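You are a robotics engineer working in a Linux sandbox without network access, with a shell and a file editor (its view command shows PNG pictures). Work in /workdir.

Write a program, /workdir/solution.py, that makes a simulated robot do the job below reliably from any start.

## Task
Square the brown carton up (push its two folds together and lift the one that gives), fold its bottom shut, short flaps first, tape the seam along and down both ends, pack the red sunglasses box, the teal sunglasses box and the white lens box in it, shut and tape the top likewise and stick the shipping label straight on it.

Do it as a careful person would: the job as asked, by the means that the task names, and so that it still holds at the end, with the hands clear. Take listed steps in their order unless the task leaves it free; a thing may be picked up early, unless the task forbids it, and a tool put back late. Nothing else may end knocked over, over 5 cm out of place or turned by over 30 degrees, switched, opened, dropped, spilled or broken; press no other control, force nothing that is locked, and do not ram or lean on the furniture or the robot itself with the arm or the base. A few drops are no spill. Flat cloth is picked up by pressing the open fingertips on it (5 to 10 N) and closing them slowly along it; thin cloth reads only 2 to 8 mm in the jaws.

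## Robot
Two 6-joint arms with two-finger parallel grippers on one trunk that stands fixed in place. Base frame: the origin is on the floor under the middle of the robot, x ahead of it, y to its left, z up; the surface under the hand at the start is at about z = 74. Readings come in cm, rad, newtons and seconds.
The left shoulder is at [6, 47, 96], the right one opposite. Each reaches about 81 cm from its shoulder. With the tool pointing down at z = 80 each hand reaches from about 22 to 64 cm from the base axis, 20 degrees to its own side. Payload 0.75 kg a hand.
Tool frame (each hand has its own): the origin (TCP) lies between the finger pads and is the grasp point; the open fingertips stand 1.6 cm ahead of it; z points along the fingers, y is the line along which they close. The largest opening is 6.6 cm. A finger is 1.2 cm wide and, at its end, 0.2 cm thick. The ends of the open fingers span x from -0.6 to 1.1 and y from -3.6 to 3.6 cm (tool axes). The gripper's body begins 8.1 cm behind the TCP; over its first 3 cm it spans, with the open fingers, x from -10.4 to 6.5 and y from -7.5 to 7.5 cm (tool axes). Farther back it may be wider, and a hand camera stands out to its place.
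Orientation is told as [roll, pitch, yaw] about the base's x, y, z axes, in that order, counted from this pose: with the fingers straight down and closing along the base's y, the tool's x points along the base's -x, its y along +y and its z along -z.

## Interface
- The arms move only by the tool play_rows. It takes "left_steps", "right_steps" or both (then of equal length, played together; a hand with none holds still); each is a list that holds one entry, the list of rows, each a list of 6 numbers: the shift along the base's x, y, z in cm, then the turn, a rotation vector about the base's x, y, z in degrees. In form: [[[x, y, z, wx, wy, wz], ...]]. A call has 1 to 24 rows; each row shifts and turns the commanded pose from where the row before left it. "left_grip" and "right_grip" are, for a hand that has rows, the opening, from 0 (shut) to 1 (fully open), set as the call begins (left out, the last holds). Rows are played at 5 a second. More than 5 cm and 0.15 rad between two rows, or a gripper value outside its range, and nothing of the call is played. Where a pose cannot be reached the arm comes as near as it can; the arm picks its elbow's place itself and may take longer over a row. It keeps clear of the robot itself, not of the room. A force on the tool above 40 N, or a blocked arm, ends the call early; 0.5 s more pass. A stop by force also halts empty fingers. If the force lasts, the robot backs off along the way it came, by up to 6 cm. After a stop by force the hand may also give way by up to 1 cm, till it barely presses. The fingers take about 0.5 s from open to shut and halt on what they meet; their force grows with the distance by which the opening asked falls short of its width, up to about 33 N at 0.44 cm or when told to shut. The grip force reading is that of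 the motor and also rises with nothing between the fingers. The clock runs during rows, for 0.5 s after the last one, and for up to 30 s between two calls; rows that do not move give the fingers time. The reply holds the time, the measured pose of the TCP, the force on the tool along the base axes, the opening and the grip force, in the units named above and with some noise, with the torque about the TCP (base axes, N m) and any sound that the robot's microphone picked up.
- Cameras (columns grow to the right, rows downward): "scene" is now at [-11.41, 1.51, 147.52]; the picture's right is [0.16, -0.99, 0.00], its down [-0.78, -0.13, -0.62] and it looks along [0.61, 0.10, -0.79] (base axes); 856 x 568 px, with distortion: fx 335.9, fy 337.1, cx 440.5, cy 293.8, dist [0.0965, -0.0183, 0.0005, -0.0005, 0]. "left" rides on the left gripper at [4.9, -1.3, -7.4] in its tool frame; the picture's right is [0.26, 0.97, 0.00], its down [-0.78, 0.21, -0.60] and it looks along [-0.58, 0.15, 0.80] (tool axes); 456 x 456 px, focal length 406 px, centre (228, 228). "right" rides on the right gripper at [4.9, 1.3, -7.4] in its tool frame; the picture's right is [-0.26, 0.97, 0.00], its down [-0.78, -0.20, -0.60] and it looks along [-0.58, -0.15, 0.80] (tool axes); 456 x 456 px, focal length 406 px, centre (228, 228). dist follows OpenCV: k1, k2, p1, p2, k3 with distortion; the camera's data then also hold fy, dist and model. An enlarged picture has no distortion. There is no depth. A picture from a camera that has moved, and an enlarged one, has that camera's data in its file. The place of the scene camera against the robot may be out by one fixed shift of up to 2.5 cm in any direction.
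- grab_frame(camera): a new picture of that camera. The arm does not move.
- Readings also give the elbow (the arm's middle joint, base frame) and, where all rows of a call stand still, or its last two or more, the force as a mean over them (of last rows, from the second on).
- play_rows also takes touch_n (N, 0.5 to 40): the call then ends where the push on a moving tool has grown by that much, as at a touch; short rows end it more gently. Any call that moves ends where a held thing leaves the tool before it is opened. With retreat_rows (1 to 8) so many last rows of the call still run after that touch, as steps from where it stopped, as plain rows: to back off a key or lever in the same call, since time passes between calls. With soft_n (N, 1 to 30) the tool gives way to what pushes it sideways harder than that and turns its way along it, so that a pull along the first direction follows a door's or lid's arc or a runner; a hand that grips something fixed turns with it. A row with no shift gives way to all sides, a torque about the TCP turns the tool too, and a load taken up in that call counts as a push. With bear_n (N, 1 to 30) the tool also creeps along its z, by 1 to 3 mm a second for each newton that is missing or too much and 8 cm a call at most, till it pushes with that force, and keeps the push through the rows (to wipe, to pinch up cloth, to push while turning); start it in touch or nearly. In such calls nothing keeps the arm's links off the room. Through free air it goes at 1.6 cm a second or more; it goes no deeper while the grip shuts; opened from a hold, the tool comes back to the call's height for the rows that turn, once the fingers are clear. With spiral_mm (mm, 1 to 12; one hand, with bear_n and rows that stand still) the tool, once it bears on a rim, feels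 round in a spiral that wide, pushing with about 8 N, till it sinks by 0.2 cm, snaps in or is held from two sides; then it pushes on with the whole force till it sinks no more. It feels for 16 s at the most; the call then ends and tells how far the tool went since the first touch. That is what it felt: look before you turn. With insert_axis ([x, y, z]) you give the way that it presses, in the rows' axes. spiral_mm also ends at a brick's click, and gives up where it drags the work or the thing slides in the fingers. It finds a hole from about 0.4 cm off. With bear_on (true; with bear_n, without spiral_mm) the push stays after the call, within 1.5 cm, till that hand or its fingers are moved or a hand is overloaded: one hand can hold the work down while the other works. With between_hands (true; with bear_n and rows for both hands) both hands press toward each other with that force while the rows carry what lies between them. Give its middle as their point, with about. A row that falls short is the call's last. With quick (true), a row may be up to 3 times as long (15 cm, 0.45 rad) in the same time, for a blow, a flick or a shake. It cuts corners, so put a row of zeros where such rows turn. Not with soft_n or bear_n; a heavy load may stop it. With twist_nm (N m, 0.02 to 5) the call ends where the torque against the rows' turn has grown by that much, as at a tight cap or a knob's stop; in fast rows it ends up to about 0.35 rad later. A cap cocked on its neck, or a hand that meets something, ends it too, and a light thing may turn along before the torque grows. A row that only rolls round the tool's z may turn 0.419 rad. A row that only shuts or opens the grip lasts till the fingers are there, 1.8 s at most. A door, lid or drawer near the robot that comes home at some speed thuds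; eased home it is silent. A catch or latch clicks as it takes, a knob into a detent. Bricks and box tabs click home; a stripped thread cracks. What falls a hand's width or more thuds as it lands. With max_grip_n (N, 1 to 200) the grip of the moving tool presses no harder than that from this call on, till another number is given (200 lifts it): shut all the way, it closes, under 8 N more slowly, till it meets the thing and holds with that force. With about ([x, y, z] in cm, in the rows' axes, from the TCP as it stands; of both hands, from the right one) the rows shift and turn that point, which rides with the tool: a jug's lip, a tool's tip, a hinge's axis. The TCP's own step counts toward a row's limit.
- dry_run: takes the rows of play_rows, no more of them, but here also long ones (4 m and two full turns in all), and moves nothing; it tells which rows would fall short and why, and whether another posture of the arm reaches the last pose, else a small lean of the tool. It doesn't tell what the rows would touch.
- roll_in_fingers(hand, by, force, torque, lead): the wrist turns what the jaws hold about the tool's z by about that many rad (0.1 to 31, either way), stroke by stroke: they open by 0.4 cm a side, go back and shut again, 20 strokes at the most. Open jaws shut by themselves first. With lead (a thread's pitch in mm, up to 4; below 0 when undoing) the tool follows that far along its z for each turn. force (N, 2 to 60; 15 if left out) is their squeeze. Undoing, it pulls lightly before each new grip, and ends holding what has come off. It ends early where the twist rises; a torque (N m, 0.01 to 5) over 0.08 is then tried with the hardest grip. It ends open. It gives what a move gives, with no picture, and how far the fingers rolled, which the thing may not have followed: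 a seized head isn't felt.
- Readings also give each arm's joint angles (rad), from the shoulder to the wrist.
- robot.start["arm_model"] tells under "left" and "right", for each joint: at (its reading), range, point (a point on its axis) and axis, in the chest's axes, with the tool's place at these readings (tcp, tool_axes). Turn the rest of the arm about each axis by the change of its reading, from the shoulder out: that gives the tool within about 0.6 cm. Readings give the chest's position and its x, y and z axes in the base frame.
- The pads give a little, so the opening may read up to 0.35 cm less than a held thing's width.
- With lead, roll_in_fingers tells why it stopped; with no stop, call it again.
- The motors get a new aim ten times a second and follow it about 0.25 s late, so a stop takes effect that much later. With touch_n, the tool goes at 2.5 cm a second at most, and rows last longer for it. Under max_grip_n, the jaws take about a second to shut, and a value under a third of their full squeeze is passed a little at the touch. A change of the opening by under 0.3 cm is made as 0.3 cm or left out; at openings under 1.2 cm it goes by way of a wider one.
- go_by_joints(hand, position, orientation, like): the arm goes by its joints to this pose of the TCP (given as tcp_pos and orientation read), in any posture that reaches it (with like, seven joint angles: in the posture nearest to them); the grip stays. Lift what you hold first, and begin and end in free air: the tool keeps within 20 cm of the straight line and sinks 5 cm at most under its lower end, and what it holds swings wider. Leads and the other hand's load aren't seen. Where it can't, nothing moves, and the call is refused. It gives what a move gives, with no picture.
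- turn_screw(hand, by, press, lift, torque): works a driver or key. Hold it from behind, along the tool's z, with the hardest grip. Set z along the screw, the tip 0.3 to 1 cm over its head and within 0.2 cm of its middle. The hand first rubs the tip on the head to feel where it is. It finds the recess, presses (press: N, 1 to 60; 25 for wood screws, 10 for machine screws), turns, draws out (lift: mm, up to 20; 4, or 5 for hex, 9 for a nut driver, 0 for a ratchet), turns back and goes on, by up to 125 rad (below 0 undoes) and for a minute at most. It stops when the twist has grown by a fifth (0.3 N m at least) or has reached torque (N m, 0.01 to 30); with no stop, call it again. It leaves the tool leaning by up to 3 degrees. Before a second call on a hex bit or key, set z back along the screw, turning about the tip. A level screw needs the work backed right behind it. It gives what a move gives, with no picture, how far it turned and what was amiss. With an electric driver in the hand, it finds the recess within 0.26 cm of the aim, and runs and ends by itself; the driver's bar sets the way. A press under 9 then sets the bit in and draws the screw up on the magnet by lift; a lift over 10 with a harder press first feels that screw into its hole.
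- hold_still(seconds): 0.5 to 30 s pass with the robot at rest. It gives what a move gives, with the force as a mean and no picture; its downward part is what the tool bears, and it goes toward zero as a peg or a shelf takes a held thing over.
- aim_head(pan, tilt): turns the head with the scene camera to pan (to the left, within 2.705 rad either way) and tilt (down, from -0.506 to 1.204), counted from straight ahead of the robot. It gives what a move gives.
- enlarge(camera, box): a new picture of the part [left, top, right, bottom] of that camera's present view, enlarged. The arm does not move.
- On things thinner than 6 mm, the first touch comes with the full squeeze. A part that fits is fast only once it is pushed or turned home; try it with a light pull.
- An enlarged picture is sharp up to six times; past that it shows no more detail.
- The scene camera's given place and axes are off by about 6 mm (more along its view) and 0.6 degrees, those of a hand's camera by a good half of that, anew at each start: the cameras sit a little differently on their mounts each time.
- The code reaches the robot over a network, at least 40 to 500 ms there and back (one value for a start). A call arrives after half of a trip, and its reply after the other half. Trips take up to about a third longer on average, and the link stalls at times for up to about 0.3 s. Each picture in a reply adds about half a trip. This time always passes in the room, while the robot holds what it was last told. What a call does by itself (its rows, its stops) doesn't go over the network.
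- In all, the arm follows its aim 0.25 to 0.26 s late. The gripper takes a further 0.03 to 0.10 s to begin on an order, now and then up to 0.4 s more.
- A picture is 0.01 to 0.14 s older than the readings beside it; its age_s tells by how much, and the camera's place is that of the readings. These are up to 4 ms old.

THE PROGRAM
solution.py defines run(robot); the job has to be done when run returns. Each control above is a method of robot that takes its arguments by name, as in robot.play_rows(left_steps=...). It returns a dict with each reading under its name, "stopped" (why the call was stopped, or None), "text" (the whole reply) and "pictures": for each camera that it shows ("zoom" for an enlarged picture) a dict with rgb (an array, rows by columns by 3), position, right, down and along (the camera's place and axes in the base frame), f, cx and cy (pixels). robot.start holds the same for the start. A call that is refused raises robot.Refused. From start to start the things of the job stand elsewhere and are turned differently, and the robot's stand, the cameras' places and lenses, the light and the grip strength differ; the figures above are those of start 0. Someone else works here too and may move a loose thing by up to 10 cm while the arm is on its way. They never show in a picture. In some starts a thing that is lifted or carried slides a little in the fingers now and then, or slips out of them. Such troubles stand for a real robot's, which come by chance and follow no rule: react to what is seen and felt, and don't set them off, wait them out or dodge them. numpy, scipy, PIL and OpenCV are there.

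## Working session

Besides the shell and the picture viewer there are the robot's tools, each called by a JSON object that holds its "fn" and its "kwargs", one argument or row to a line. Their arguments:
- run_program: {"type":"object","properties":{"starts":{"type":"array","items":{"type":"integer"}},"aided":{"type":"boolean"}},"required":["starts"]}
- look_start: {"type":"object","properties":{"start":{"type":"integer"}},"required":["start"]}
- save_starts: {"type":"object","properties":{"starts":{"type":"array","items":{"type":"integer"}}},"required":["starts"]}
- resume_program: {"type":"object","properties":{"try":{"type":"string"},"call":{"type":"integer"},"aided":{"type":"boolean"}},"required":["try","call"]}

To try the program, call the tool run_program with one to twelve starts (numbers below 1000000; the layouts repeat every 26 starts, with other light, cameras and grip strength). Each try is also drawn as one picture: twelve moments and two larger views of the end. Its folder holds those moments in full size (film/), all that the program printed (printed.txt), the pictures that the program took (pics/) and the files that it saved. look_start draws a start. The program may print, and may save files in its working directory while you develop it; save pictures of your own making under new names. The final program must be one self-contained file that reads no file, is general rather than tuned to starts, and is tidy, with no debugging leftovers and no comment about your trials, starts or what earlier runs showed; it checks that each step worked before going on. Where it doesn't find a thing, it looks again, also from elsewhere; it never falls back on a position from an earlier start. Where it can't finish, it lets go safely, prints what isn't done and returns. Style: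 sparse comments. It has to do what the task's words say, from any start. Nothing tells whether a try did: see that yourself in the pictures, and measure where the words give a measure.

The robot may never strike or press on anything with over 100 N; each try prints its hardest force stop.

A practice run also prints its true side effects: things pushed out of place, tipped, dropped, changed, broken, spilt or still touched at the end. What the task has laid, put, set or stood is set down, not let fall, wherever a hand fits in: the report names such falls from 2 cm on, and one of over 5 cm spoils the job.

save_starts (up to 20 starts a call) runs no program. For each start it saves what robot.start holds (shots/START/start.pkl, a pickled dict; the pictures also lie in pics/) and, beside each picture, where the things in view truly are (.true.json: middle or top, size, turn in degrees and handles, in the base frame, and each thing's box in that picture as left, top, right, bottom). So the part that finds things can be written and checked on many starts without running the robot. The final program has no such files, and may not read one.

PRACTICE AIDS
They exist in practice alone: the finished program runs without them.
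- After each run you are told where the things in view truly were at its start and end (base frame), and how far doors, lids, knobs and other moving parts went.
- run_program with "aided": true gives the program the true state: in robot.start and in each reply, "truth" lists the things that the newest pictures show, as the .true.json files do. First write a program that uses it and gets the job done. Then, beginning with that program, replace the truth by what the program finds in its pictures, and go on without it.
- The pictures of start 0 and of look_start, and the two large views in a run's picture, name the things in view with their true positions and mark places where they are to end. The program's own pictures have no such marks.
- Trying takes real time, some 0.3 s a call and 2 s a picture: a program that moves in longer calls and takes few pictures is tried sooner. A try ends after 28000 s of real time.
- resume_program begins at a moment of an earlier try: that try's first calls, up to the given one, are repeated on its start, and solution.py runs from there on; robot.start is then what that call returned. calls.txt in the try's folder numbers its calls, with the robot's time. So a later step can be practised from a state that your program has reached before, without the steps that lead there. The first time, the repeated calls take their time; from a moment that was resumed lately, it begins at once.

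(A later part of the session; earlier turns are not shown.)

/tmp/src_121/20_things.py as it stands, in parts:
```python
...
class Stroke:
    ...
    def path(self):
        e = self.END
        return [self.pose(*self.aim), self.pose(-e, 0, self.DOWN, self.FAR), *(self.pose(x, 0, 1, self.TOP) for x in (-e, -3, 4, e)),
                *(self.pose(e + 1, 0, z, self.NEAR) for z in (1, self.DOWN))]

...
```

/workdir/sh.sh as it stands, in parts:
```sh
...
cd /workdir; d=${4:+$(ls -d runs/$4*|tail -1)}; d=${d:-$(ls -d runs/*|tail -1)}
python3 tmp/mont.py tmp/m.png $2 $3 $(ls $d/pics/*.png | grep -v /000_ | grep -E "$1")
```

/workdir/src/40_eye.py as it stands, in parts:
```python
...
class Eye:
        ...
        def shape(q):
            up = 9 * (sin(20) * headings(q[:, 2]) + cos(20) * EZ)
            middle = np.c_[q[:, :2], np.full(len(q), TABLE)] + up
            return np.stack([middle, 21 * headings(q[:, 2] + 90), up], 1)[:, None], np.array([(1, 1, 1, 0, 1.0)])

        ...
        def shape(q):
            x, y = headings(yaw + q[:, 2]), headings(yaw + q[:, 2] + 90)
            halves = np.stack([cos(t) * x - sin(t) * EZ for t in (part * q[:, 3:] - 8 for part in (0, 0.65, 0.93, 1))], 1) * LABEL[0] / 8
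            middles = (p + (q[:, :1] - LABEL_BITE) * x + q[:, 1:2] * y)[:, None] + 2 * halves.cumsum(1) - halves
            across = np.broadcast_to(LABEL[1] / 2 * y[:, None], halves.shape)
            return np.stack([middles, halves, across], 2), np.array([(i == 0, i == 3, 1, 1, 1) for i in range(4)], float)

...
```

{"fn": "run_program", "kwargs": {
  "starts": [120,121,122,123,124,125,126,127,128,129,130,131]
}}

```text
start 120: the program ran to its end; ended at 2460 s after 1201 calls; force stops 0; side effects: none; picture: runs/121_start120/film.png
truly, at the start (base frame, cm): red sunglasses box middle [35.2, -4.5, 76.1], turned 25.0 degrees; brown carton inside top [35.5, -26.0, 82.8], turned -90.0 degrees; teal sunglasses box middle [33.2, 14.0, 76.1], turned -87.0 degrees; white lens box middle [60.0, -8.6, 76.0], turned 116.0 degrees; shipping label middle [55.9, 4.0, 81.5], turned -90.0 degrees; brown carton left bottom flap middle [30.9, -22.5, 74.9], turned to 0.0 degrees (shut 90.0, open 0.0); brown carton left wall middle [39.9, -22.5, 74.9], turned to 2.0 degrees (shut 90.0, open 0.0); brown carton front bottom flap middle [30.5, -26.0, 74.2], turned to 0.0 degrees (shut 90.0, open 0.0); label feeder middle [58.5, 4.0, 77.7], turned -90.0 degrees; brown carton left top flap middle [48.9, -22.5, 74.9], turned to 0.0 degrees (shut 90.0, open 0.0); brown carton front top flap middle [49.3, -26.0, 74.2], turned to 0.0 degrees (shut 90.0, open 0.0); brown carton back bottom flap middle [30.5, -43.0, 75.2], turned to 0.0 degrees (shut 90.0, open 0.0); brown carton back wall middle [39.9, -43.0, 75.2], turned to 178.0 degrees (shut 90.0, open 0.0); brown carton back top flap middle [49.3, -43.0, 75.2], turned to 0.0 degrees (shut 90.0, open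 0.0)
truly, at the end (base frame, cm): brown carton middle [43.1, -9.1, 79.2], turned -42.0 degrees; shipping label middle [34.9, -18.0, 84.5], turned -133.0 degrees; red tape gun middle [43.3, -67.2, 76.9], turned 6.0 degrees; brown carton back top flap middle [34.5, -18.9, 84.3], turned to 90.1 degrees (shut 90.0, open 0.0); brown carton back wall middle [31.6, -22.2, 79.2], turned to 90.5 degrees (shut 90.0, open 0.0); brown carton right top flap middle [43.2, -20.9, 83.9], turned to 89.9 degrees (shut 90.0, open 0.0); brown carton right wall middle [46.5, -23.7, 79.2], turned to 89.5 degrees (shut 90.0, open 0.0)
truly, parts that move: brown carton left bottom flap turns from 90 (shut) to 0 (open) degrees: 0 at the start, -15 to 127.5 on the way, 89.7 at the end; brown carton left wall turns from 90 (shut) to 0 (open) degrees: 2 at the start, 2 to 129 on the way, 89.5 at the end; brown carton front bottom flap turns from 90 (shut) to 0 (open) degrees: 0 at the start, -2.7 to 90.3 on the way, 90 at the end; brown carton left top flap turns from 90 (shut) to 0 (open) degrees: 0 at the start, -3.2 to 124.6 on the way, 89.9 at the end; brown carton front top flap turns from 90 (shut) to 0 (open) degrees: 0 at the start, -4.4 to 90.3 on the way, 90.2 at the end; brown carton back bottom flap turns from 90 (shut) to 0 (open) degrees: 0 at the start, -18.9 to 90.3 on the way, 90 at the end; brown carton back wall turns from 90 (shut) to 0 (open) degrees: 178 at the start, 51 to 178 on the way, 90.5 at the end; brown carton back top flap turns from 90 (shut) to 0 (open) degrees: 0 at the start, -3.3 to 90.3 on the way, 90.1 at the end
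fill: the red box isn't where it was
The carton is packed, taped and labelled.

start 121: the program ran to its end; ended at 2239 s after 1146 calls; force stops 0; side effects: none; picture: runs/121_start121/film.png
truly, at the start (base frame, cm): brown carton middle [39.9, -5.3, 74.2], turned -99.0 degrees; red sunglasses box middle [36.3, 14.0, 76.1], turned -19.0 degrees; brown carton inside top [35.5, -4.6, 82.8], turned -99.0 degrees; teal sunglasses box middle [38.4, 29.5, 76.1], turned -28.0 degrees; white lens box middle [58.6, 8.5, 76.0], turned -96.0 degrees; shipping label middle [53.4, 27.5, 81.5], turned -79.0 degrees; brown carton front bottom flap middle [30.7, -3.8, 74.2], turned to 0.0 degrees (shut 90.0, open 0.0); brown carton left bottom flap middle [31.6, -0.4, 74.9], turned to 0.0 degrees (shut 90.0, open 0.0); brown carton left wall middle [40.5, -1.8, 74.9], turned to 2.0 degrees (shut 90.0, open 0.0); brown carton back bottom flap middle [28.0, -20.6, 75.2], turned to 0.0 degrees (shut 90.0, open 0.0); brown carton back wall middle [37.3, -22.0, 75.2], turned to 178.0 degrees (shut 90.0, open 0.0); brown carton front top flap middle [49.2, -6.7, 74.2], turned to 0.0 degrees (shut 90.0, open 0.0); brown carton left top flap middle [49.4, -3.2, 74.9], turned to 0.0 degrees (shut 90.0, open 0.0); brown carton back top flap middle [46.6, -23.5, 75.2], turned to 0.0 degrees (shut 90.0, open 0.0); label feeder middle [56.0, 28.0, 77.7], turned -79.0 degrees
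truly, at the end (base frame, cm): brown carton middle [43.4, -7.4, 79.2], turned -38.0 degrees; shipping label middle [35.0, -16.7, 84.5], turned -126.0 degrees; red tape gun middle [51.9, -44.6, 76.9], turned 19.0 degrees; brown carton back top flap middle [35.6, -17.8, 84.3], turned to 90.1 degrees (shut 90.0, open 0.0); brown carton back wall middle [32.9, -21.3, 79.2], turned to 90.7 degrees (shut 90.0, open 0.0); brown carton right top flap middle [44.4, -19.2, 83.9], turned to 89.9 degrees (shut 90.0, open 0.0)
truly, parts that move: brown carton front bottom flap turns from 90 (shut) to 0 (open) degrees: 0 at the start, -1.5 to 90.3 on the way, 90 at the end; brown carton left bottom flap turns from 90 (shut) to 0 (open) degrees: 0 at the start, -13.3 to 127 on the way, 89.7 at the end; brown carton left wall turns from 90 (shut) to 0 (open) degrees: 2 at the start, 2 to 127.1 on the way, 89.3 at the end; brown carton back bottom flap turns from 90 (shut) to 0 (open) degrees: 0 at the start, -14.3 to 90.3 on the way, 90 at the end; brown carton back wall turns from 90 (shut) to 0 (open) degrees: 178 at the start, 52.9 to 178 on the way, 90.7 at the end; brown carton front top flap turns from 90 (shut) to 0 (open) degrees: 0 at the start, -5.3 to 90.3 on the way, 90.2 at the end; brown carton left top flap turns from 90 (shut) to 0 (open) degrees: 0 at the start, -3.2 to 124.6 on the way, 89.9 at the end; brown carton back top flap turns from 90 (shut) to 0 (open) degrees: 0 at the start, -1.4 to 90.3 on the way, 90.1 at the end
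The carton is packed, taped and labelled.

start 122: the program ran to its end; ended at 2559 s after 1267 calls; force stops 0; side effects: none; picture: runs/121_start122/film.png
truly, at the start (base frame, cm): red sunglasses box middle [43.3, 16.5, 76.1], turned -25.0 degrees; brown carton inside top [42.9, -7.4, 82.8], turned -85.0 degrees; teal sunglasses box middle [38.1, 29.9, 76.1], turned -2.0 degrees; white lens box middle [59.2, 15.9, 76.0], turned -102.0 degrees; shipping label middle [58.2, 35.2, 81.5], turned -52.0 degrees; brown carton left bottom flap middle [38.1, -4.2, 74.9], turned to 0.0 degrees (shut 90.0, open 0.0); brown carton front bottom flap middle [38.0, -7.8, 74.2], turned to 0.0 degrees (shut 90.0, open 0.0); brown carton left wall middle [47.1, -3.5, 74.9], turned to 2.0 degrees (shut 90.0, open 0.0); brown carton back bottom flap middle [39.3, -24.7, 75.2], turned to 0.0 degrees (shut 90.0, open 0.0); label feeder middle [60.2, 36.8, 77.7], turned -52.0 degrees; brown carton left top flap middle [56.0, -2.8, 74.9], turned to 0.0 degrees (shut 90.0, open 0.0); brown carton back wall middle [48.7, -24.0, 75.2], turned to 178.0 degrees (shut 90.0, open 0.0); brown carton front top flap middle [56.7, -6.3, 74.2], turned to 0.0 degrees (shut 90.0, open 0.0); brown carton back top flap middle [58.0, -23.2, 75.2], turned to 0.0 degrees (shut 90.0, open 0.0)
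truly, at the end (base frame, cm): brown carton middle [42.7, -7.3, 79.2], turned -33.0 degrees; teal sunglasses box middle [31.9, -16.7, 76.8], turned -33.0 degrees; shipping label middle [34.7, -17.4, 84.5], turned -124.0 degrees; red tape gun middle [46.8, -46.3, 76.9], turned 40.0 degrees; brown carton back top flap middle [35.6, -18.2, 84.3], turned to 90.1 degrees (shut 90.0, open 0.0); brown carton back wall middle [33.2, -21.8, 79.2], turned to 90.4 degrees (shut 90.0, open 0.0); brown carton right top flap middle [44.5, -18.9, 83.9], turned to 89.9 degrees (shut 90.0, open 0.0)
truly, parts that move: brown carton left bottom flap turns from 90 (shut) to 0 (open) degrees: 0 at the start, -15.9 to 127.3 on the way, 89.7 at the end; brown carton front bottom flap turns from 90 (shut) to 0 (open) degrees: 0 at the start, -3.7 to 90.3 on the way, 90 at the end; brown carton left wall turns from 90 (shut) to 0 (open) degrees: 2 at the start, 2 to 131.4 on the way, 89.6 at the end; brown carton back bottom flap turns from 90 (shut) to 0 (open) degrees: 0 at the start, -31.2 to 90.3 on the way, 90 at the end; brown carton left top flap turns from 90 (shut) to 0 (open) degrees: 0 at the start, -4.1 to 124.5 on the way, 89.9 at the end; brown carton back wall turns from 90 (shut) to 0 (open) degrees: 178 at the start, 48.6 to 178 on the way, 90.4 at the end; brown carton front top flap turns from 90 (shut) to 0 (open) degrees: 0 at the start, -6.1 to 90.3 on the way, 90.2 at the end; brown carton back top flap turns from 90 (shut) to 0 (open) degrees: 0 at the start, -3.1 to 90.3 on the way, 90.1 at the end
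tape: stopped in row 5 (right hand): the arm was blocked; the commanded pose is now the measured one
tape: stopped in row 1 (right hand): the arm was blocked (hand on something outside); the commanded pose is now the measured one
tape: stopped in row 12 (right hand): the held thing left the tool; the commanded pose is now the measured one
The carton is packed, taped and labelled.

start 123: the program ran to its end; ended at 2593 s after 1137 calls; force stops 1, the hardest at 42 N; side effects: none; picture: runs/121_start123/film.png
truly, at the start (base frame, cm): brown carton middle [36.4, -13.6, 74.2], turned -73.0 degrees; red sunglasses box middle [36.2, 12.4, 76.1], turned -2.0 degrees; brown carton inside top [32.2, -15.0, 82.8], turned -73.0 degrees; teal sunglasses box middle [35.3, 30.5, 76.1], turned 33.0 degrees; white lens box middle [54.2, 7.5, 76.0], turned 90.0 degrees; shipping label middle [50.6, 27.0, 81.5], turned -67.0 degrees; brown carton left wall middle [35.4, -10.3, 74.9], turned to 2.0 degrees (shut 90.0, open 0.0); brown carton left bottom flap middle [26.8, -12.9, 74.9], turned to 0.0 degrees (shut 90.0, open 0.0); brown carton front bottom flap middle [27.5, -16.4, 74.2], turned to 0.0 degrees (shut 90.0, open 0.0); brown carton left top flap middle [44.0, -7.7, 74.9], turned to 0.0 degrees (shut 90.0, open 0.0); brown carton front top flap middle [45.4, -10.9, 74.2], turned to 0.0 degrees (shut 90.0, open 0.0); brown carton back wall middle [41.4, -29.9, 75.2], turned to 178.0 degrees (shut 90.0, open 0.0); brown carton back bottom flap middle [32.4, -32.6, 75.2], turned to 0.0 degrees (shut 90.0, open 0.0); brown carton back top flap middle [50.4, -27.2, 75.2], turned to 0.0 degrees (shut 90.0, open 0.0); label feeder middle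 [52.9, 28.1, 77.7], turned -67.0 degrees; carton leaflet middle [73.3, -11.2, 87.3], turned -99.0 degrees
truly, at the end (base frame, cm): brown carton middle [42.6, -7.6, 79.2], turned -38.0 degrees; shipping label middle [34.5, -16.5, 84.5], turned -126.0 degrees; red tape gun middle [53.7, -54.6, 76.9], turned 25.0 degrees; brown carton back top flap middle [34.6, -17.9, 84.3], turned to 90.0 degrees (shut 90.0, open 0.0); brown carton back wall middle [31.9, -21.3, 79.2], turned to 90.4 degrees (shut 90.0, open 0.0); brown carton right top flap middle [43.4, -19.3, 83.9], turned to 89.9 degrees (shut 90.0, open 0.0)
truly, parts that move: brown carton left wall turns from 90 (shut) to 0 (open) degrees: 2 at the start, 2 to 131.7 on the way, 89.6 at the end; brown carton left bottom flap turns from 90 (shut) to 0 (open) degrees: 0 at the start, -15.3 to 127 on the way, 89.7 at the end; brown carton front bottom flap turns from 90 (shut) to 0 (open) degrees: 0 at the start, 0 to 90.3 on the way, 90 at the end; brown carton left top flap turns from 90 (shut) to 0 (open) degrees: 0 at the start, -3.5 to 124.6 on the way, 89.9 at the end; brown carton front top flap turns from 90 (shut) to 0 (open) degrees: 0 at the start, -5.6 to 90.3 on the way, 90.2 at the end; brown carton back wall turns from 90 (shut) to 0 (open) degrees: 178 at the start, 48.3 to 178 on the way, 90.4 at the end; brown carton back bottom flap turns from 90 (shut) to 0 (open) degrees: 0 at the start, -18.1 to 90.3 on the way, 90 at the end; brown carton back top flap turns from 90 (shut) to 0 (open) degrees: 0 at the start, -1 to 90.3 on the way, 90 at the end
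prepare: the red box isn't where it was
tape: stopped in row 1 (right hand): the held thing left the tool; the commanded pose is now the measured one
fill: stopped in row 4 (left hand): the force on the tool passed its limit at 42 N (the readings are from after the stop); the commanded pose is now the measured one
The carton is packed, taped and labelled.

start 124: the program ran to its end; ended at 2433 s after 1051 calls; force stops 0; side effects: none; picture: runs/121_start124/film.png
truly, at the start (base frame, cm): brown carton middle [44.0, -11.6, 74.2], turned -74.0 degrees; red sunglasses box middle [47.1, 9.5, 76.1], turned -2.0 degrees; brown carton inside top [39.8, -12.8, 82.8], turned -74.0 degrees; teal sunglasses box middle [46.3, 25.6, 76.1], turned 49.0 degrees; white lens box middle [33.0, 27.0, 76.0], turned 5.0 degrees; shipping label middle [60.1, 25.3, 81.5], turned -72.0 degrees; brown carton left bottom flap middle [34.4, -10.7, 74.9], turned to 0.0 degrees (shut 90.0, open 0.0); brown carton front bottom flap middle [35.0, -14.2, 74.2], turned to 0.0 degrees (shut 90.0, open 0.0); brown carton left wall middle [43.0, -8.2, 74.9], turned to 2.0 degrees (shut 90.0, open 0.0); brown carton back bottom flap middle [39.8, -30.5, 75.2], turned to 0.0 degrees (shut 90.0, open 0.0); brown carton left top flap middle [51.7, -5.7, 74.9], turned to 0.0 degrees (shut 90.0, open 0.0); brown carton front top flap middle [53.0, -8.9, 74.2], turned to 0.0 degrees (shut 90.0, open 0.0); brown carton back wall middle [48.8, -27.9, 75.2], turned to 178.0 degrees (shut 90.0, open 0.0); label feeder middle [62.6, 26.1, 77.7], turned -72.0 degrees; brown carton back top flap middle [57.8, -25.2, 75.2], turned to 0.0 degrees (shut 90.0, open 0.0)
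truly, at the end (base frame, cm): brown carton middle [43.3, -6.5, 79.2], turned -39.0 degrees; shipping label middle [35.2, -16.1, 84.5], turned -128.0 degrees; red tape gun middle [45.2, -55.1, 76.9], turned 19.0 degrees; brown carton back top flap middle [35.1, -16.7, 84.3], turned to 90.0 degrees (shut 90.0, open 0.0); brown carton back wall middle [32.4, -20.0, 79.2], turned to 90.5 degrees (shut 90.0, open 0.0); brown carton right top flap middle [43.9, -18.2, 83.9], turned to 89.9 degrees (shut 90.0, open 0.0)
truly, parts that move: brown carton left bottom flap turns from 90 (shut) to 0 (open) degrees: 0 at the start, -13.8 to 127.2 on the way, 89.7 at the end; brown carton front bottom flap turns from 90 (shut) to 0 (open) degrees: 0 at the start, 0 to 90.3 on the way, 90 at the end; brown carton left wall turns from 90 (shut) to 0 (open) degrees: 2 at the start, 2 to 131.9 on the way, 89.5 at the end; brown carton back bottom flap turns from 90 (shut) to 0 (open) degrees: 0 at the start, -15.7 to 90.3 on the way, 90 at the end; brown carton left top flap turns from 90 (shut) to 0 (open) degrees: 0 at the start, -3.1 to 124.5 on the way, 89.9 at the end; brown carton front top flap turns from 90 (shut) to 0 (open) degrees: 0 at the start, -5.6 to 90.3 on the way, 90.2 at the end; brown carton back wall turns from 90 (shut) to 0 (open) degrees: 178 at the start, 48.1 to 178 on the way, 90.5 at the end; brown carton back top flap turns from 90 (shut) to 0 (open) degrees: 0 at the start, -1.5 to 90.3 on the way, 90 at the end
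prepare: the red box isn't where it was
The carton is packed, taped and labelled.

start 125: the program ran to its end; ended at 2789 s after 1300 calls; force stops 0; side effects: none; picture: runs/121_start125/film.png
truly, at the start (base frame, cm): brown carton middle [49.2, -23.3, 74.2], turned -92.0 degrees; red sunglasses box middle [47.3, -5.1, 76.1], turned -3.0 degrees; brown carton inside top [44.8, -23.2, 82.8], turned -92.0 degrees; teal sunglasses box middle [48.7, 14.2, 76.1], turned -151.0 degrees; white lens box middle [54.6, 2.9, 76.0], turned -1.0 degrees; shipping label middle [62.5, 13.4, 81.5], turned -88.0 degrees; brown carton left bottom flap middle [40.3, -19.6, 74.9], turned to 0.0 degrees (shut 90.0, open 0.0); brown carton front bottom flap middle [39.9, -23.1, 74.2], turned to 0.0 degrees (shut 90.0, open 0.0); brown carton left wall middle [49.3, -19.8, 74.9], turned to 2.0 degrees (shut 90.0, open 0.0); brown carton back bottom flap middle [39.4, -40.0, 75.2], turned to 0.0 degrees (shut 90.0, open 0.0); brown carton left top flap middle [58.3, -20.0, 74.9], turned to 0.0 degrees (shut 90.0, open 0.0); brown carton front top flap middle [58.6, -23.6, 74.2], turned to 0.0 degrees (shut 90.0, open 0.0); brown carton back wall middle [48.8, -40.3, 75.2], turned to 178.0 degrees (shut 90.0, open 0.0); brown carton right bottom flap middle [39.7, -43.6, 74.5], turned to -0.0 degrees (shut 90.0, open 0.0); brown carton back top flap middle [58.2, -40.5, 75.2], turned to 0.0 degrees (shut 90.0, open 0.0); carton leaflet middle [77.7, -18.4, 87.3], turned -99.0 degrees
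truly, at the end (base frame, cm): brown carton middle [46.0, -8.0, 79.2], turned -32.0 degrees; shipping label middle [39.3, -18.3, 84.5], turned -119.0 degrees; brown carton back wall middle [36.8, -22.8, 79.2], turned to 90.4 degrees (shut 90.0, open 0.0); brown carton back top flap middle [39.1, -19.1, 84.3], turned to 90.1 degrees (shut 90.0, open 0.0)
truly, parts that move: brown carton left bottom flap turns from 90 (shut) to 0 (open) degrees: 0 at the start, -14.4 to 126.7 on the way, 89.7 at the end; brown carton front bottom flap turns from 90 (shut) to 0 (open) degrees: 0 at the start, -0.1 to 90.3 on the way, 90 at the end; brown carton left wall turns from 90 (shut) to 0 (open) degrees: 2 at the start, 2 to 132.5 on the way, 89.6 at the end; brown carton back bottom flap turns from 90 (shut) to 0 (open) degrees: 0 at the start, -22.2 to 90.3 on the way, 90 at the end; brown carton left top flap turns from 90 (shut) to 0 (open) degrees: 0 at the start, -1.5 to 124.6 on the way, 89.9 at the end; brown carton front top flap turns from 90 (shut) to 0 (open) degrees: 0 at the start, -6.5 to 90.3 on the way, 90.2 at the end; brown carton back wall turns from 90 (shut) to 0 (open) degrees: 178 at the start, 47.5 to 178 on the way, 90.4 at the end; brown carton right bottom flap turns from 90 (shut) to 0 (open) degrees: -0 at the start, -2.6 to 126.1 on the way, 89.7 at the end
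The carton is packed, taped and labelled.

start 126: the program ran to its end; ended at 2294 s after 1096 calls; force stops 0; side effects: none; picture: runs/121_start126/film.png
truly, at the start (base frame, cm): brown carton middle [32.7, -15.1, 74.2], turned -69.0 degrees; red sunglasses box middle [36.8, 10.7, 76.1], turned -18.0 degrees; brown carton inside top [28.6, -16.7, 82.8], turned -69.0 degrees; teal sunglasses box middle [41.9, 25.7, 76.1], turned 149.0 degrees; white lens box middle [54.1, -0.4, 76.0], turned -12.0 degrees; shipping label middle [57.0, 18.9, 81.5], turned -71.0 degrees; brown carton back wall middle [38.8, -31.0, 75.2], turned to 178.0 degrees (shut 90.0, open 0.0); brown carton left wall middle [31.5, -11.8, 74.9], turned to 2.0 degrees (shut 90.0, open 0.0); brown carton front top flap middle [41.5, -11.8, 74.2], turned to 0.0 degrees (shut 90.0, open 0.0); brown carton back top flap middle [47.5, -27.7, 75.2], turned to 0.0 degrees (shut 90.0, open 0.0); brown carton left top flap middle [39.9, -8.6, 74.9], turned to 0.0 degrees (shut 90.0, open 0.0); brown carton front bottom flap middle [24.0, -18.4, 74.2], turned to 0.0 degrees (shut 90.0, open 0.0); brown carton back bottom flap middle [30.0, -34.3, 75.2], turned to 0.0 degrees (shut 90.0, open 0.0); brown carton left bottom flap middle [23.1, -15.0, 74.9], turned to 0.0 degrees (shut 90.0, open 0.0); label feeder middle [59.4, 19.8, 77.7], turned -71.0 degrees
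truly, at the end (base frame, cm): brown carton middle [43.0, -9.2, 79.2], turned -35.0 degrees; shipping label middle [35.9, -19.5, 84.5], turned -124.0 degrees; red tape gun middle [42.2, -58.2, 76.9], turned 3.0 degrees; brown carton back top flap middle [35.6, -20.0, 84.3], turned to 90.2 degrees (shut 90.0, open 0.0); brown carton back wall middle [33.1, -23.5, 79.2], turned to 90.3 degrees (shut 90.0, open 0.0); brown carton right top flap middle [44.5, -20.9, 83.9], turned to 89.9 degrees (shut 90.0, open 0.0)
truly, parts that move: brown carton back wall turns from 90 (shut) to 0 (open) degrees: 178 at the start, 49.6 to 178 on the way, 90.3 at the end; brown carton left wall turns from 90 (shut) to 0 (open) degrees: 2 at the start, 2 to 130.4 on the way, 89.7 at the end; brown carton front top flap turns from 90 (shut) to 0 (open) degrees: 0 at the start, -4.8 to 90.3 on the way, 90.2 at the end; brown carton back top flap turns from 90 (shut) to 0 (open) degrees: 0 at the start, -2.5 to 90.3 on the way, 90.2 at the end; brown carton left top flap turns from 90 (shut) to 0 (open) degrees: 0 at the start, -4 to 124.6 on the way, 89.9 at the end; brown carton front bottom flap turns from 90 (shut) to 0 (open) degrees: 0 at the start, -0.9 to 90.3 on the way, 90 at the end; brown carton back bottom flap turns from 90 (shut) to 0 (open) degrees: 0 at the start, -11.8 to 90.3 on the way, 90 at the end; brown carton left bottom flap turns from 90 (shut) to 0 (open) degrees: 0 at the start, -14.8 to 126.8 on the way, 89.7 at the end
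tape: stopped in row 21 (right hand): the held thing left the tool; the commanded pose is now the measured one
The carton is packed, taped and labelled.

start 127: the program ran to its end; ended at 2521 s after 1337 calls; force stops 0; side effects: none; picture: runs/121_start127/film.png
truly, at the start (base frame, cm): brown carton middle [39.9, -15.5, 74.2], turned -62.0 degrees; red sunglasses box middle [37.3, 9.1, 76.1], turned 1.0 degrees; brown carton inside top [36.0, -17.6, 82.8], turned -62.0 degrees; teal sunglasses box middle [37.6, 20.9, 76.1], turned -173.0 degrees; white lens box middle [55.9, 13.0, 76.0], turned -172.0 degrees; shipping label middle [68.7, 14.3, 81.5], turned -121.0 degrees; brown carton left bottom flap middle [30.3, -16.5, 74.9], turned to 0.0 degrees (shut 90.0, open 0.0); brown carton left wall middle [38.3, -12.4, 74.9], turned to 2.0 degrees (shut 90.0, open 0.0); brown carton front bottom flap middle [31.6, -19.8, 74.2], turned to 0.0 degrees (shut 90.0, open 0.0); brown carton left top flap middle [46.3, -8.2, 74.9], turned to 0.0 degrees (shut 90.0, open 0.0); brown carton front top flap middle [48.2, -11.2, 74.2], turned to 0.0 degrees (shut 90.0, open 0.0); brown carton back bottom flap middle [39.5, -34.9, 75.2], turned to 0.0 degrees (shut 90.0, open 0.0); brown carton back wall middle [47.8, -30.6, 75.2], turned to 178.0 degrees (shut 90.0, open 0.0); brown carton back top flap middle [56.1, -26.2, 75.2], turned to 0.0 degrees (shut 90.0, open 0.0)
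truly, at the end (base frame, cm): brown carton middle [44.1, -5.9, 79.2], turned -37.0 degrees; shipping label middle [36.1, -15.9, 84.5], turned -125.0 degrees; brown carton back wall middle [33.6, -19.7, 79.2], turned to 90.3 degrees (shut 90.0, open 0.0); brown carton back top flap middle [36.2, -16.3, 84.3], turned to 90.0 degrees (shut 90.0, open 0.0)
truly, parts that move: brown carton left bottom flap turns from 90 (shut) to 0 (open) degrees: 0 at the start, -14.3 to 134.3 on the way, 89.7 at the end; brown carton left wall turns from 90 (shut) to 0 (open) degrees: 2 at the start, 2 to 126.3 on the way, 89.7 at the end; brown carton front bottom flap turns from 90 (shut) to 0 (open) degrees: 0 at the start, -3.4 to 90.3 on the way, 90 at the end; brown carton left top flap turns from 90 (shut) to 0 (open) degrees: 0 at the start, -3 to 124.6 on the way, 89.9 at the end; brown carton front top flap turns from 90 (shut) to 0 (open) degrees: 0 at the start, -5.5 to 90.3 on the way, 90.2 at the end; brown carton back bottom flap turns from 90 (shut) to 0 (open) degrees: 0 at the start, -21.7 to 90.3 on the way, 90 at the end; brown carton back wall turns from 90 (shut) to 0 (open) degrees: 178 at the start, 53.7 to 178 on the way, 90.3 at the end; brown carton back top flap turns from 90 (shut) to 0 (open) degrees: 0 at the start, -2.9 to 90.3 on the way, 90 at the end
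prepare: stopped in row 4 (left hand): the held thing left the tool; the commanded pose is now the measured one
The carton is packed, taped and labelled.

start 128: the program ran to its end; ended at 2381 s after 1164 calls; force stops 0; side effects: none; picture: runs/121_start128/film.png
truly, at the start (base frame, cm): brown carton middle [35.9, -17.1, 74.2], turned -94.0 degrees; red sunglasses box middle [33.4, 4.5, 76.1], turned -2.0 degrees; brown carton inside top [31.5, -16.8, 82.8], turned -94.0 degrees; teal sunglasses box middle [36.7, 11.7, 76.1], turned 179.0 degrees; white lens box middle [57.2, -6.6, 76.0], turned -115.0 degrees; shipping label middle [55.9, 14.0, 81.5], turned -90.0 degrees; brown carton left wall middle [36.1, -13.6, 74.9], turned to 2.0 degrees (shut 90.0, open 0.0); brown carton left top flap middle [45.1, -14.1, 74.9], turned to 0.0 degrees (shut 90.0, open 0.0); brown carton front top flap middle [45.3, -17.7, 74.2], turned to 0.0 degrees (shut 90.0, open 0.0); brown carton left bottom flap middle [27.2, -13.0, 74.9], turned to 0.0 degrees (shut 90.0, open 0.0); brown carton back wall middle [34.8, -34.0, 75.2], turned to 178.0 degrees (shut 90.0, open 0.0); brown carton front bottom flap middle [26.6, -16.5, 74.2], turned to 0.0 degrees (shut 90.0, open 0.0); brown carton back top flap middle [44.2, -34.6, 75.2], turned to 0.0 degrees (shut 90.0, open 0.0); brown carton back bottom flap middle [25.5, -33.4, 75.2], turned to 0.0 degrees (shut 90.0, open 0.0); label feeder middle [58.5, 14.0, 77.7], turned -90.0 degrees
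truly, at the end (base frame, cm): brown carton middle [43.8, -6.5, 79.2], turned -40.0 degrees; shipping label middle [34.6, -15.1, 84.5], turned -127.0 degrees; red tape gun middle [42.8, -56.5, 76.9], turned 6.0 degrees; brown carton back top flap middle [35.4, -16.5, 84.3], turned to 90.1 degrees (shut 90.0, open 0.0); brown carton back wall middle [32.6, -19.8, 79.2], turned to 90.5 degrees (shut 90.0, open 0.0); brown carton right top flap middle [44.1, -18.2, 83.9], turned to 89.9 degrees (shut 90.0, open 0.0)
truly, parts that move: brown carton left wall turns from 90 (shut) to 0 (open) degrees: 2 at the start, 2 to 128.1 on the way, 89.5 at the end; brown carton left top flap turns from 90 (shut) to 0 (open) degrees: 0 at the start, -3 to 124.6 on the way, 89.9 at the end; brown carton front top flap turns from 90 (shut) to 0 (open) degrees: 0 at the start, -5.5 to 90.3 on the way, 90.2 at the end; brown carton left bottom flap turns from 90 (shut) to 0 (open) degrees: 0 at the start, -13.3 to 126.2 on the way, 89.7 at the end; brown carton back wall turns from 90 (shut) to 0 (open) degrees: 178 at the start, 51.9 to 178 on the way, 90.5 at the end; brown carton front bottom flap turns from 90 (shut) to 0 (open) degrees: 0 at the start, -3 to 90.3 on the way, 90 at the end; brown carton back top flap turns from 90 (shut) to 0 (open) degrees: 0 at the start, -4.2 to 90.3 on the way, 90.1 at the end; brown carton back bottom flap turns from 90 (shut) to 0 (open) degrees: 0 at the start, -20.3 to 90.3 on the way, 90 at the end
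The carton is packed, taped and labelled.

start 129: the program ran to its end; ended at 2339 s after 1117 calls; force stops 0; side effects: none; picture: runs/121_start129/film.png
truly, at the start (base frame, cm): brown carton middle [42.0, -9.6, 74.2], turned -71.0 degrees; red sunglasses box middle [37.5, 14.3, 76.1], turned -4.0 degrees; brown carton inside top [37.7, -11.0, 82.8], turned -71.0 degrees; teal sunglasses box middle [43.6, 32.4, 76.1], turned -134.0 degrees; white lens box middle [58.4, 13.3, 76.0], turned 109.0 degrees; shipping label middle [63.5, 28.1, 81.5], turned -77.0 degrees; brown carton left bottom flap middle [32.3, -9.1, 74.9], turned to 0.0 degrees (shut 90.0, open 0.0); brown carton front bottom flap middle [33.1, -12.6, 74.2], turned to 0.0 degrees (shut 90.0, open 0.0); brown carton left wall middle [40.8, -6.3, 74.9], turned to 2.0 degrees (shut 90.0, open 0.0); label feeder middle [66.0, 28.7, 77.7], turned -77.0 degrees; brown carton back bottom flap middle [38.5, -28.7, 75.2], turned to 0.0 degrees (shut 90.0, open 0.0); brown carton left top flap middle [49.4, -3.4, 74.9], turned to 0.0 degrees (shut 90.0, open 0.0); brown carton front top flap middle [50.8, -6.6, 74.2], turned to 0.0 degrees (shut 90.0, open 0.0); brown carton back wall middle [47.4, -25.7, 75.2], turned to 178.0 degrees (shut 90.0, open 0.0); brown carton back top flap middle [56.3, -22.7, 75.2], turned to 0.0 degrees (shut 90.0, open 0.0)
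truly, at the end (base frame, cm): brown carton middle [45.3, -7.5, 79.2], turned -43.0 degrees; shipping label middle [37.1, -15.8, 84.5], turned -133.0 degrees; red tape gun middle [47.3, -47.2, 76.9], turned 14.0 degrees; brown carton back top flap middle [36.5, -17.2, 84.3], turned to 90.1 degrees (shut 90.0, open 0.0); brown carton back wall middle [33.6, -20.3, 79.2], turned to 90.7 degrees (shut 90.0, open 0.0); brown carton right top flap middle [45.2, -19.3, 83.9], turned to 89.9 degrees (shut 90.0, open 0.0)
truly, parts that move: brown carton left bottom flap turns from 90 (shut) to 0 (open) degrees: 0 at the start, -13.9 to 126.7 on the way, 89.7 at the end; brown carton front bottom flap turns from 90 (shut) to 0 (open) degrees: 0 at the start, -2 to 90.3 on the way, 90 at the end; brown carton left wall turns from 90 (shut) to 0 (open) degrees: 2 at the start, 2 to 128.5 on the way, 89.3 at the end; brown carton back bottom flap turns from 90 (shut) to 0 (open) degrees: 0 at the start, -15.7 to 90.3 on the way, 90 at the end; brown carton left top flap turns from 90 (shut) to 0 (open) degrees: 0 at the start, -3 to 124.6 on the way, 89.9 at the end; brown carton front top flap turns from 90 (shut) to 0 (open) degrees: 0 at the start, -5.5 to 90.3 on the way, 90.2 at the end; brown carton back wall turns from 90 (shut) to 0 (open) degrees: 178 at the start, 51.5 to 178 on the way, 90.7 at the end; brown carton back top flap turns from 90 (shut) to 0 (open) degrees: 0 at the start, -3.9 to 90.3 on the way, 90.1 at the end
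The carton is packed, taped and labelled.

start 130: the program ran to its end; ended at 2184 s after 1096 calls; force stops 1, the hardest at 48 N; side effects: none; picture: runs/121_start130/film.png
truly, at the start (base frame, cm): brown carton middle [41.3, -1.8, 74.2], turned -74.0 degrees; red sunglasses box middle [32.8, 24.5, 76.1], turned -107.0 degrees; brown carton inside top [37.0, -3.0, 82.8], turned -74.0 degrees; teal sunglasses box middle [43.3, 33.3, 76.1], turned 93.0 degrees; white lens box middle [50.0, 18.2, 76.0], turned 160.0 degrees; shipping label middle [62.6, 30.6, 81.5], turned -75.0 degrees; label feeder middle [65.1, 31.3, 77.7], turned -75.0 degrees; brown carton left bottom flap middle [31.7, -0.9, 74.9], turned to 0.0 degrees (shut 90.0, open 0.0); brown carton front bottom flap middle [32.3, -4.4, 74.2], turned to 0.0 degrees (shut 90.0, open 0.0); brown carton left wall middle [40.3, 1.6, 74.9], turned to 2.0 degrees (shut 90.0, open 0.0); brown carton back bottom flap middle [37.0, -20.7, 75.2], turned to 0.0 degrees (shut 90.0, open 0.0); brown carton back wall middle [46.0, -18.1, 75.2], turned to 178.0 degrees (shut 90.0, open 0.0); brown carton left top flap middle [48.9, 4.1, 74.9], turned to 0.0 degrees (shut 90.0, open 0.0); brown carton front top flap middle [50.3, 0.8, 74.2], turned to 0.0 degrees (shut 90.0, open 0.0); brown carton back top flap middle [55.0, -15.5, 75.2], turned to 0.0 degrees (shut 90.0, open 0.0)
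truly, at the end (base frame, cm): brown carton middle [43.2, -6.8, 79.2], turned -39.0 degrees; shipping label middle [34.6, -16.5, 84.5], turned -125.0 degrees; red tape gun middle [47.1, -37.6, 76.9], turned -11.0 degrees; brown carton back top flap middle [35.0, -17.0, 84.3], turned to 90.1 degrees (shut 90.0, open 0.0); brown carton back wall middle [32.3, -20.3, 79.2], turned to 90.6 degrees (shut 90.0, open 0.0); brown carton right top flap middle [43.8, -18.6, 83.9], turned to 89.9 degrees (shut 90.0, open 0.0)
truly, parts that move: brown carton left bottom flap turns from 90 (shut) to 0 (open) degrees: 0 at the start, -14 to 127.2 on the way, 89.7 at the end; brown carton front bottom flap turns from 90 (shut) to 0 (open) degrees: 0 at the start, 0 to 90.3 on the way, 90 at the end; brown carton left wall turns from 90 (shut) to 0 (open) degrees: 2 at the start, 2 to 132.7 on the way, 89.4 at the end; brown carton back bottom flap turns from 90 (shut) to 0 (open) degrees: 0 at the start, -14.4 to 90.3 on the way, 90 at the end; brown carton back wall turns from 90 (shut) to 0 (open) degrees: 178 at the start, 47.3 to 178 on the way, 90.6 at the end; brown carton left top flap turns from 90 (shut) to 0 (open) degrees: 0 at the start, -2.1 to 124.6 on the way, 89.9 at the end; brown carton front top flap turns from 90 (shut) to 0 (open) degrees: 0 at the start, -4.3 to 90.3 on the way, 90.2 at the end; brown carton back top flap turns from 90 (shut) to 0 (open) degrees: 0 at the start, -3.1 to 90.3 on the way, 90.1 at the end
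fill: stopped in row 11 (left hand): the force on the tool passed its limit at 48 N (the readings are from after the stop); the commanded pose is now the measured one
The carton is packed, taped and labelled.

start 131: the program ran to its end; ended at 2607 s after 1247 calls; force stops 0; side effects: none; picture: runs/121_start131/film.png
truly, at the start (base frame, cm): brown carton middle [34.7, -12.3, 74.2], turned -76.0 degrees; red sunglasses box middle [41.1, 8.3, 76.1], turned 13.0 degrees; brown carton inside top [30.4, -13.4, 82.8], turned -76.0 degrees; teal sunglasses box middle [43.6, 19.9, 76.1], turned 9.0 degrees; white lens box middle [59.5, 5.6, 76.0], turned -164.0 degrees; shipping label middle [58.3, 22.5, 81.5], turned -93.0 degrees; brown carton left wall middle [33.9, -8.9, 74.9], turned to 2.0 degrees (shut 90.0, open 0.0); brown carton left bottom flap middle [25.1, -11.1, 74.9], turned to 0.0 degrees (shut 90.0, open 0.0); brown carton left top flap middle [42.6, -6.7, 74.9], turned to 0.0 degrees (shut 90.0, open 0.0); brown carton front bottom flap middle [25.6, -14.6, 74.2], turned to 0.0 degrees (shut 90.0, open 0.0); brown carton front top flap middle [43.8, -10.0, 74.2], turned to 0.0 degrees (shut 90.0, open 0.0); brown carton back wall middle [39.0, -28.8, 75.2], turned to 178.0 degrees (shut 90.0, open 0.0); brown carton back bottom flap middle [29.9, -31.1, 75.2], turned to 0.0 degrees (shut 90.0, open 0.0); brown carton back top flap middle [48.0, -26.4, 75.2], turned to 0.0 degrees (shut 90.0, open 0.0); label feeder middle [60.9, 22.3, 77.7], turned -93.0 degrees
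truly, at the end (base frame, cm): brown carton middle [41.5, -7.5, 79.2], turned -36.0 degrees; teal sunglasses box middle [30.5, -16.2, 76.8], turned -35.0 degrees; shipping label middle [32.6, -16.8, 84.5], turned -125.0 degrees; red tape gun middle [46.5, -53.8, 76.9], turned 10.0 degrees; brown carton back top flap middle [33.9, -18.1, 84.3], turned to 90.0 degrees (shut 90.0, open 0.0); brown carton back wall middle [31.3, -21.6, 79.2], turned to 90.5 degrees (shut 90.0, open 0.0); brown carton right top flap middle [42.7, -19.2, 83.9], turned to 89.9 degrees (shut 90.0, open 0.0)
truly, parts that move: brown carton left wall turns from 90 (shut) to 0 (open) degrees: 2 at the start, 2 to 131.3 on the way, 89.5 at the end; brown carton left bottom flap turns from 90 (shut) to 0 (open) degrees: 0 at the start, -15 to 126.2 on the way, 89.7 at the end; brown carton left top flap turns from 90 (shut) to 0 (open) degrees: 0 at the start, -4.2 to 124.6 on the way, 89.9 at the end; brown carton front bottom flap turns from 90 (shut) to 0 (open) degrees: 0 at the start, 0 to 90.3 on the way, 90 at the end; brown carton front top flap turns from 90 (shut) to 0 (open) degrees: 0 at the start, -7.4 to 90.3 on the way, 90.2 at the end; brown carton back wall turns from 90 (shut) to 0 (open) degrees: 178 at the start, 48.7 to 178 on the way, 90.5 at the end; brown carton back bottom flap turns from 90 (shut) to 0 (open) degrees: 0 at the start, -14.2 to 90.3 on the way, 90 at the end; brown carton back top flap turns from 90 (shut) to 0 (open) degrees: 0 at the start, -2.2 to 90.3 on the way, 90 at the end
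The carton is packed, taped and labelled.
```

```bash
cd /workdir; for s in 120 121 122 123 124 125 126 127 128 129 130 131; do echo -n "$s: "; ls runs/121_start$s/pics | grep -E "(left|right).png" | sort -n | sed 's/.png//;s/_right/R/;s/_left/L/' | tr '\n' ' '; echo; done; ls runs/121_start120 runs/121_start120/film
```

```text
120: 000L 000R 643R 762L 786L 810L 833L 841L 867L 892L 899L 923L 1184R 1201L 
121: 000L 000R 641R 755L 779L 811L 836L 867L 1137R 1154L 
122: 000L 000R 797R 909L 934L 963L 992L 1258R 1275L 
123: 000L 000R 606R 693L 729L 754L 785L 806L 833L 860L 1129R 1146L 
124: 000L 000R 565R 680L 706L 736L 766L 1027R 1044L 
125: 000L 000R 652R 804R 911L 940L 963L 992L 1278R 1295L 
126: 000L 000R 567R 678L 710L 733L 761L 1087R 1104L 
127: 000L 000R 720R 835L 859L 892L 921L 1186R 1326R 1343L 
128: 000L 000R 638R 781L 805L 834L 859L 890L 1153R 1170L 
129: 000L 000R 589R 737L 761L 790L 816L 844L 1108R 1125L 
130: 000L 000R 596R 709L 734L 754L 784L 811L 1078R 1095L 
131: 000L 000R 607R 746R 856L 880L 912L 937L 965L 1224R 1242L 
runs/121_start120:
calls.txt
film
film.png
pics
printed.txt
solution.py

runs/121_start120/film:
00_0s.png
01_91s.png
02_269s.png
03_377s.png
04_520s.png
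05_810s.png
06_1188s.png
07_1410s.png
08_1653s.png
09_1977s.png
10_2323s.png
11_2460s.png
```

View /workdir/runs/121_start122/film.png

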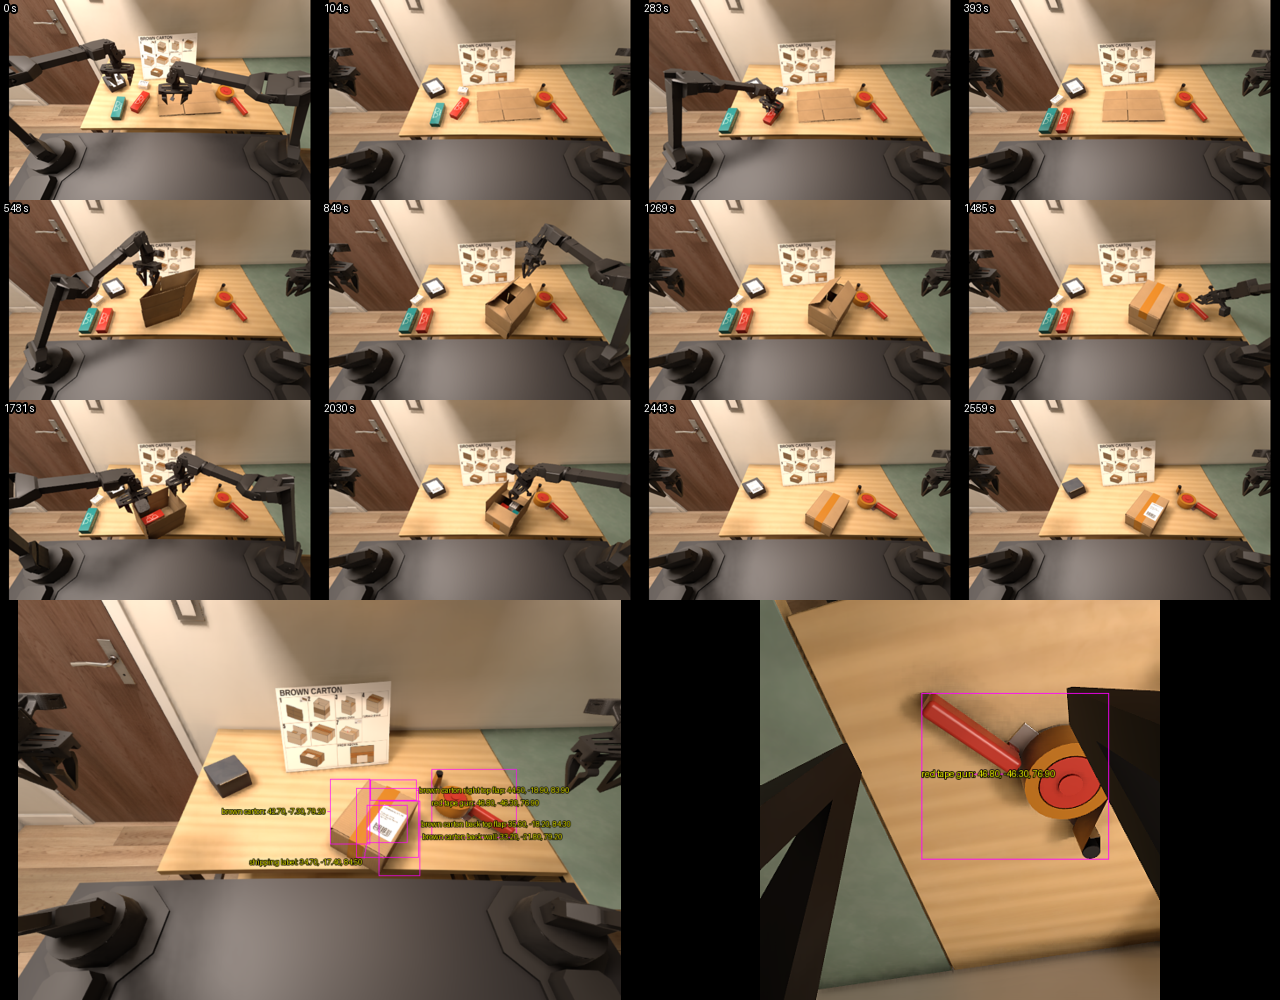

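```bash
cd /workdir && cat > tmp/ver.py <<'EOF'
import sys,glob,os,cv2,numpy as np
run=sys.argv[1]; rows=[]
for s in sys.argv[3:]:
    d='runs/%s_start%s/'%(run,s)
    P=sorted((int(os.path.basename(f).split('_')[0]),os.path.basename(f).split('_')[1][:-4],f) for f in glob.glob(d+'pics/*.png'))
    L=[p for p in P if p[1]=='left' and p[0]]; R=[p for p in P if p[1]=='right' and p[0]]; Z=[p for p in P if p[1]=='zoom']
    rb=[r for r in R if r[0]<L[0][0]][-1]; rt=R[-1]; li=[l for l in L if l[0]<rt[0]][-1]
    zb=[z for z in Z if z[0]<rb[0]][-1]; zt=[z for z in Z if z[0]<rt[0]][-1]
    ims=[]
    for p in (zb,rb,li,zt,rt,Z[-1]):
        im=cv2.imread(p[2]); h,w=im.shape[:2]; m=min(h,w); im=cv2.resize(im[(h-m)//2:(h+m)//2,(w-m)//2:(w+m)//2],(250,250),interpolation=cv2.INTER_AREA)
        cv2.putText(im,'%s:%d'%(s,p[0]),(3,14),0,0.45,(0,255,0),1); ims.append(im)
    rows.append(np.hstack(ims))
cv2.imwrite(sys.argv[2],np.vstack(rows))
EOF
python3 tmp/ver.py 121 tmp/v1.png 120 121 122 123; python3 tmp/ver.py 121 tmp/v2.png 124 125 126 127; python3 tmp/ver.py 121 tmp/v3.png 128 129 130 131
```

```text
(no output)
```

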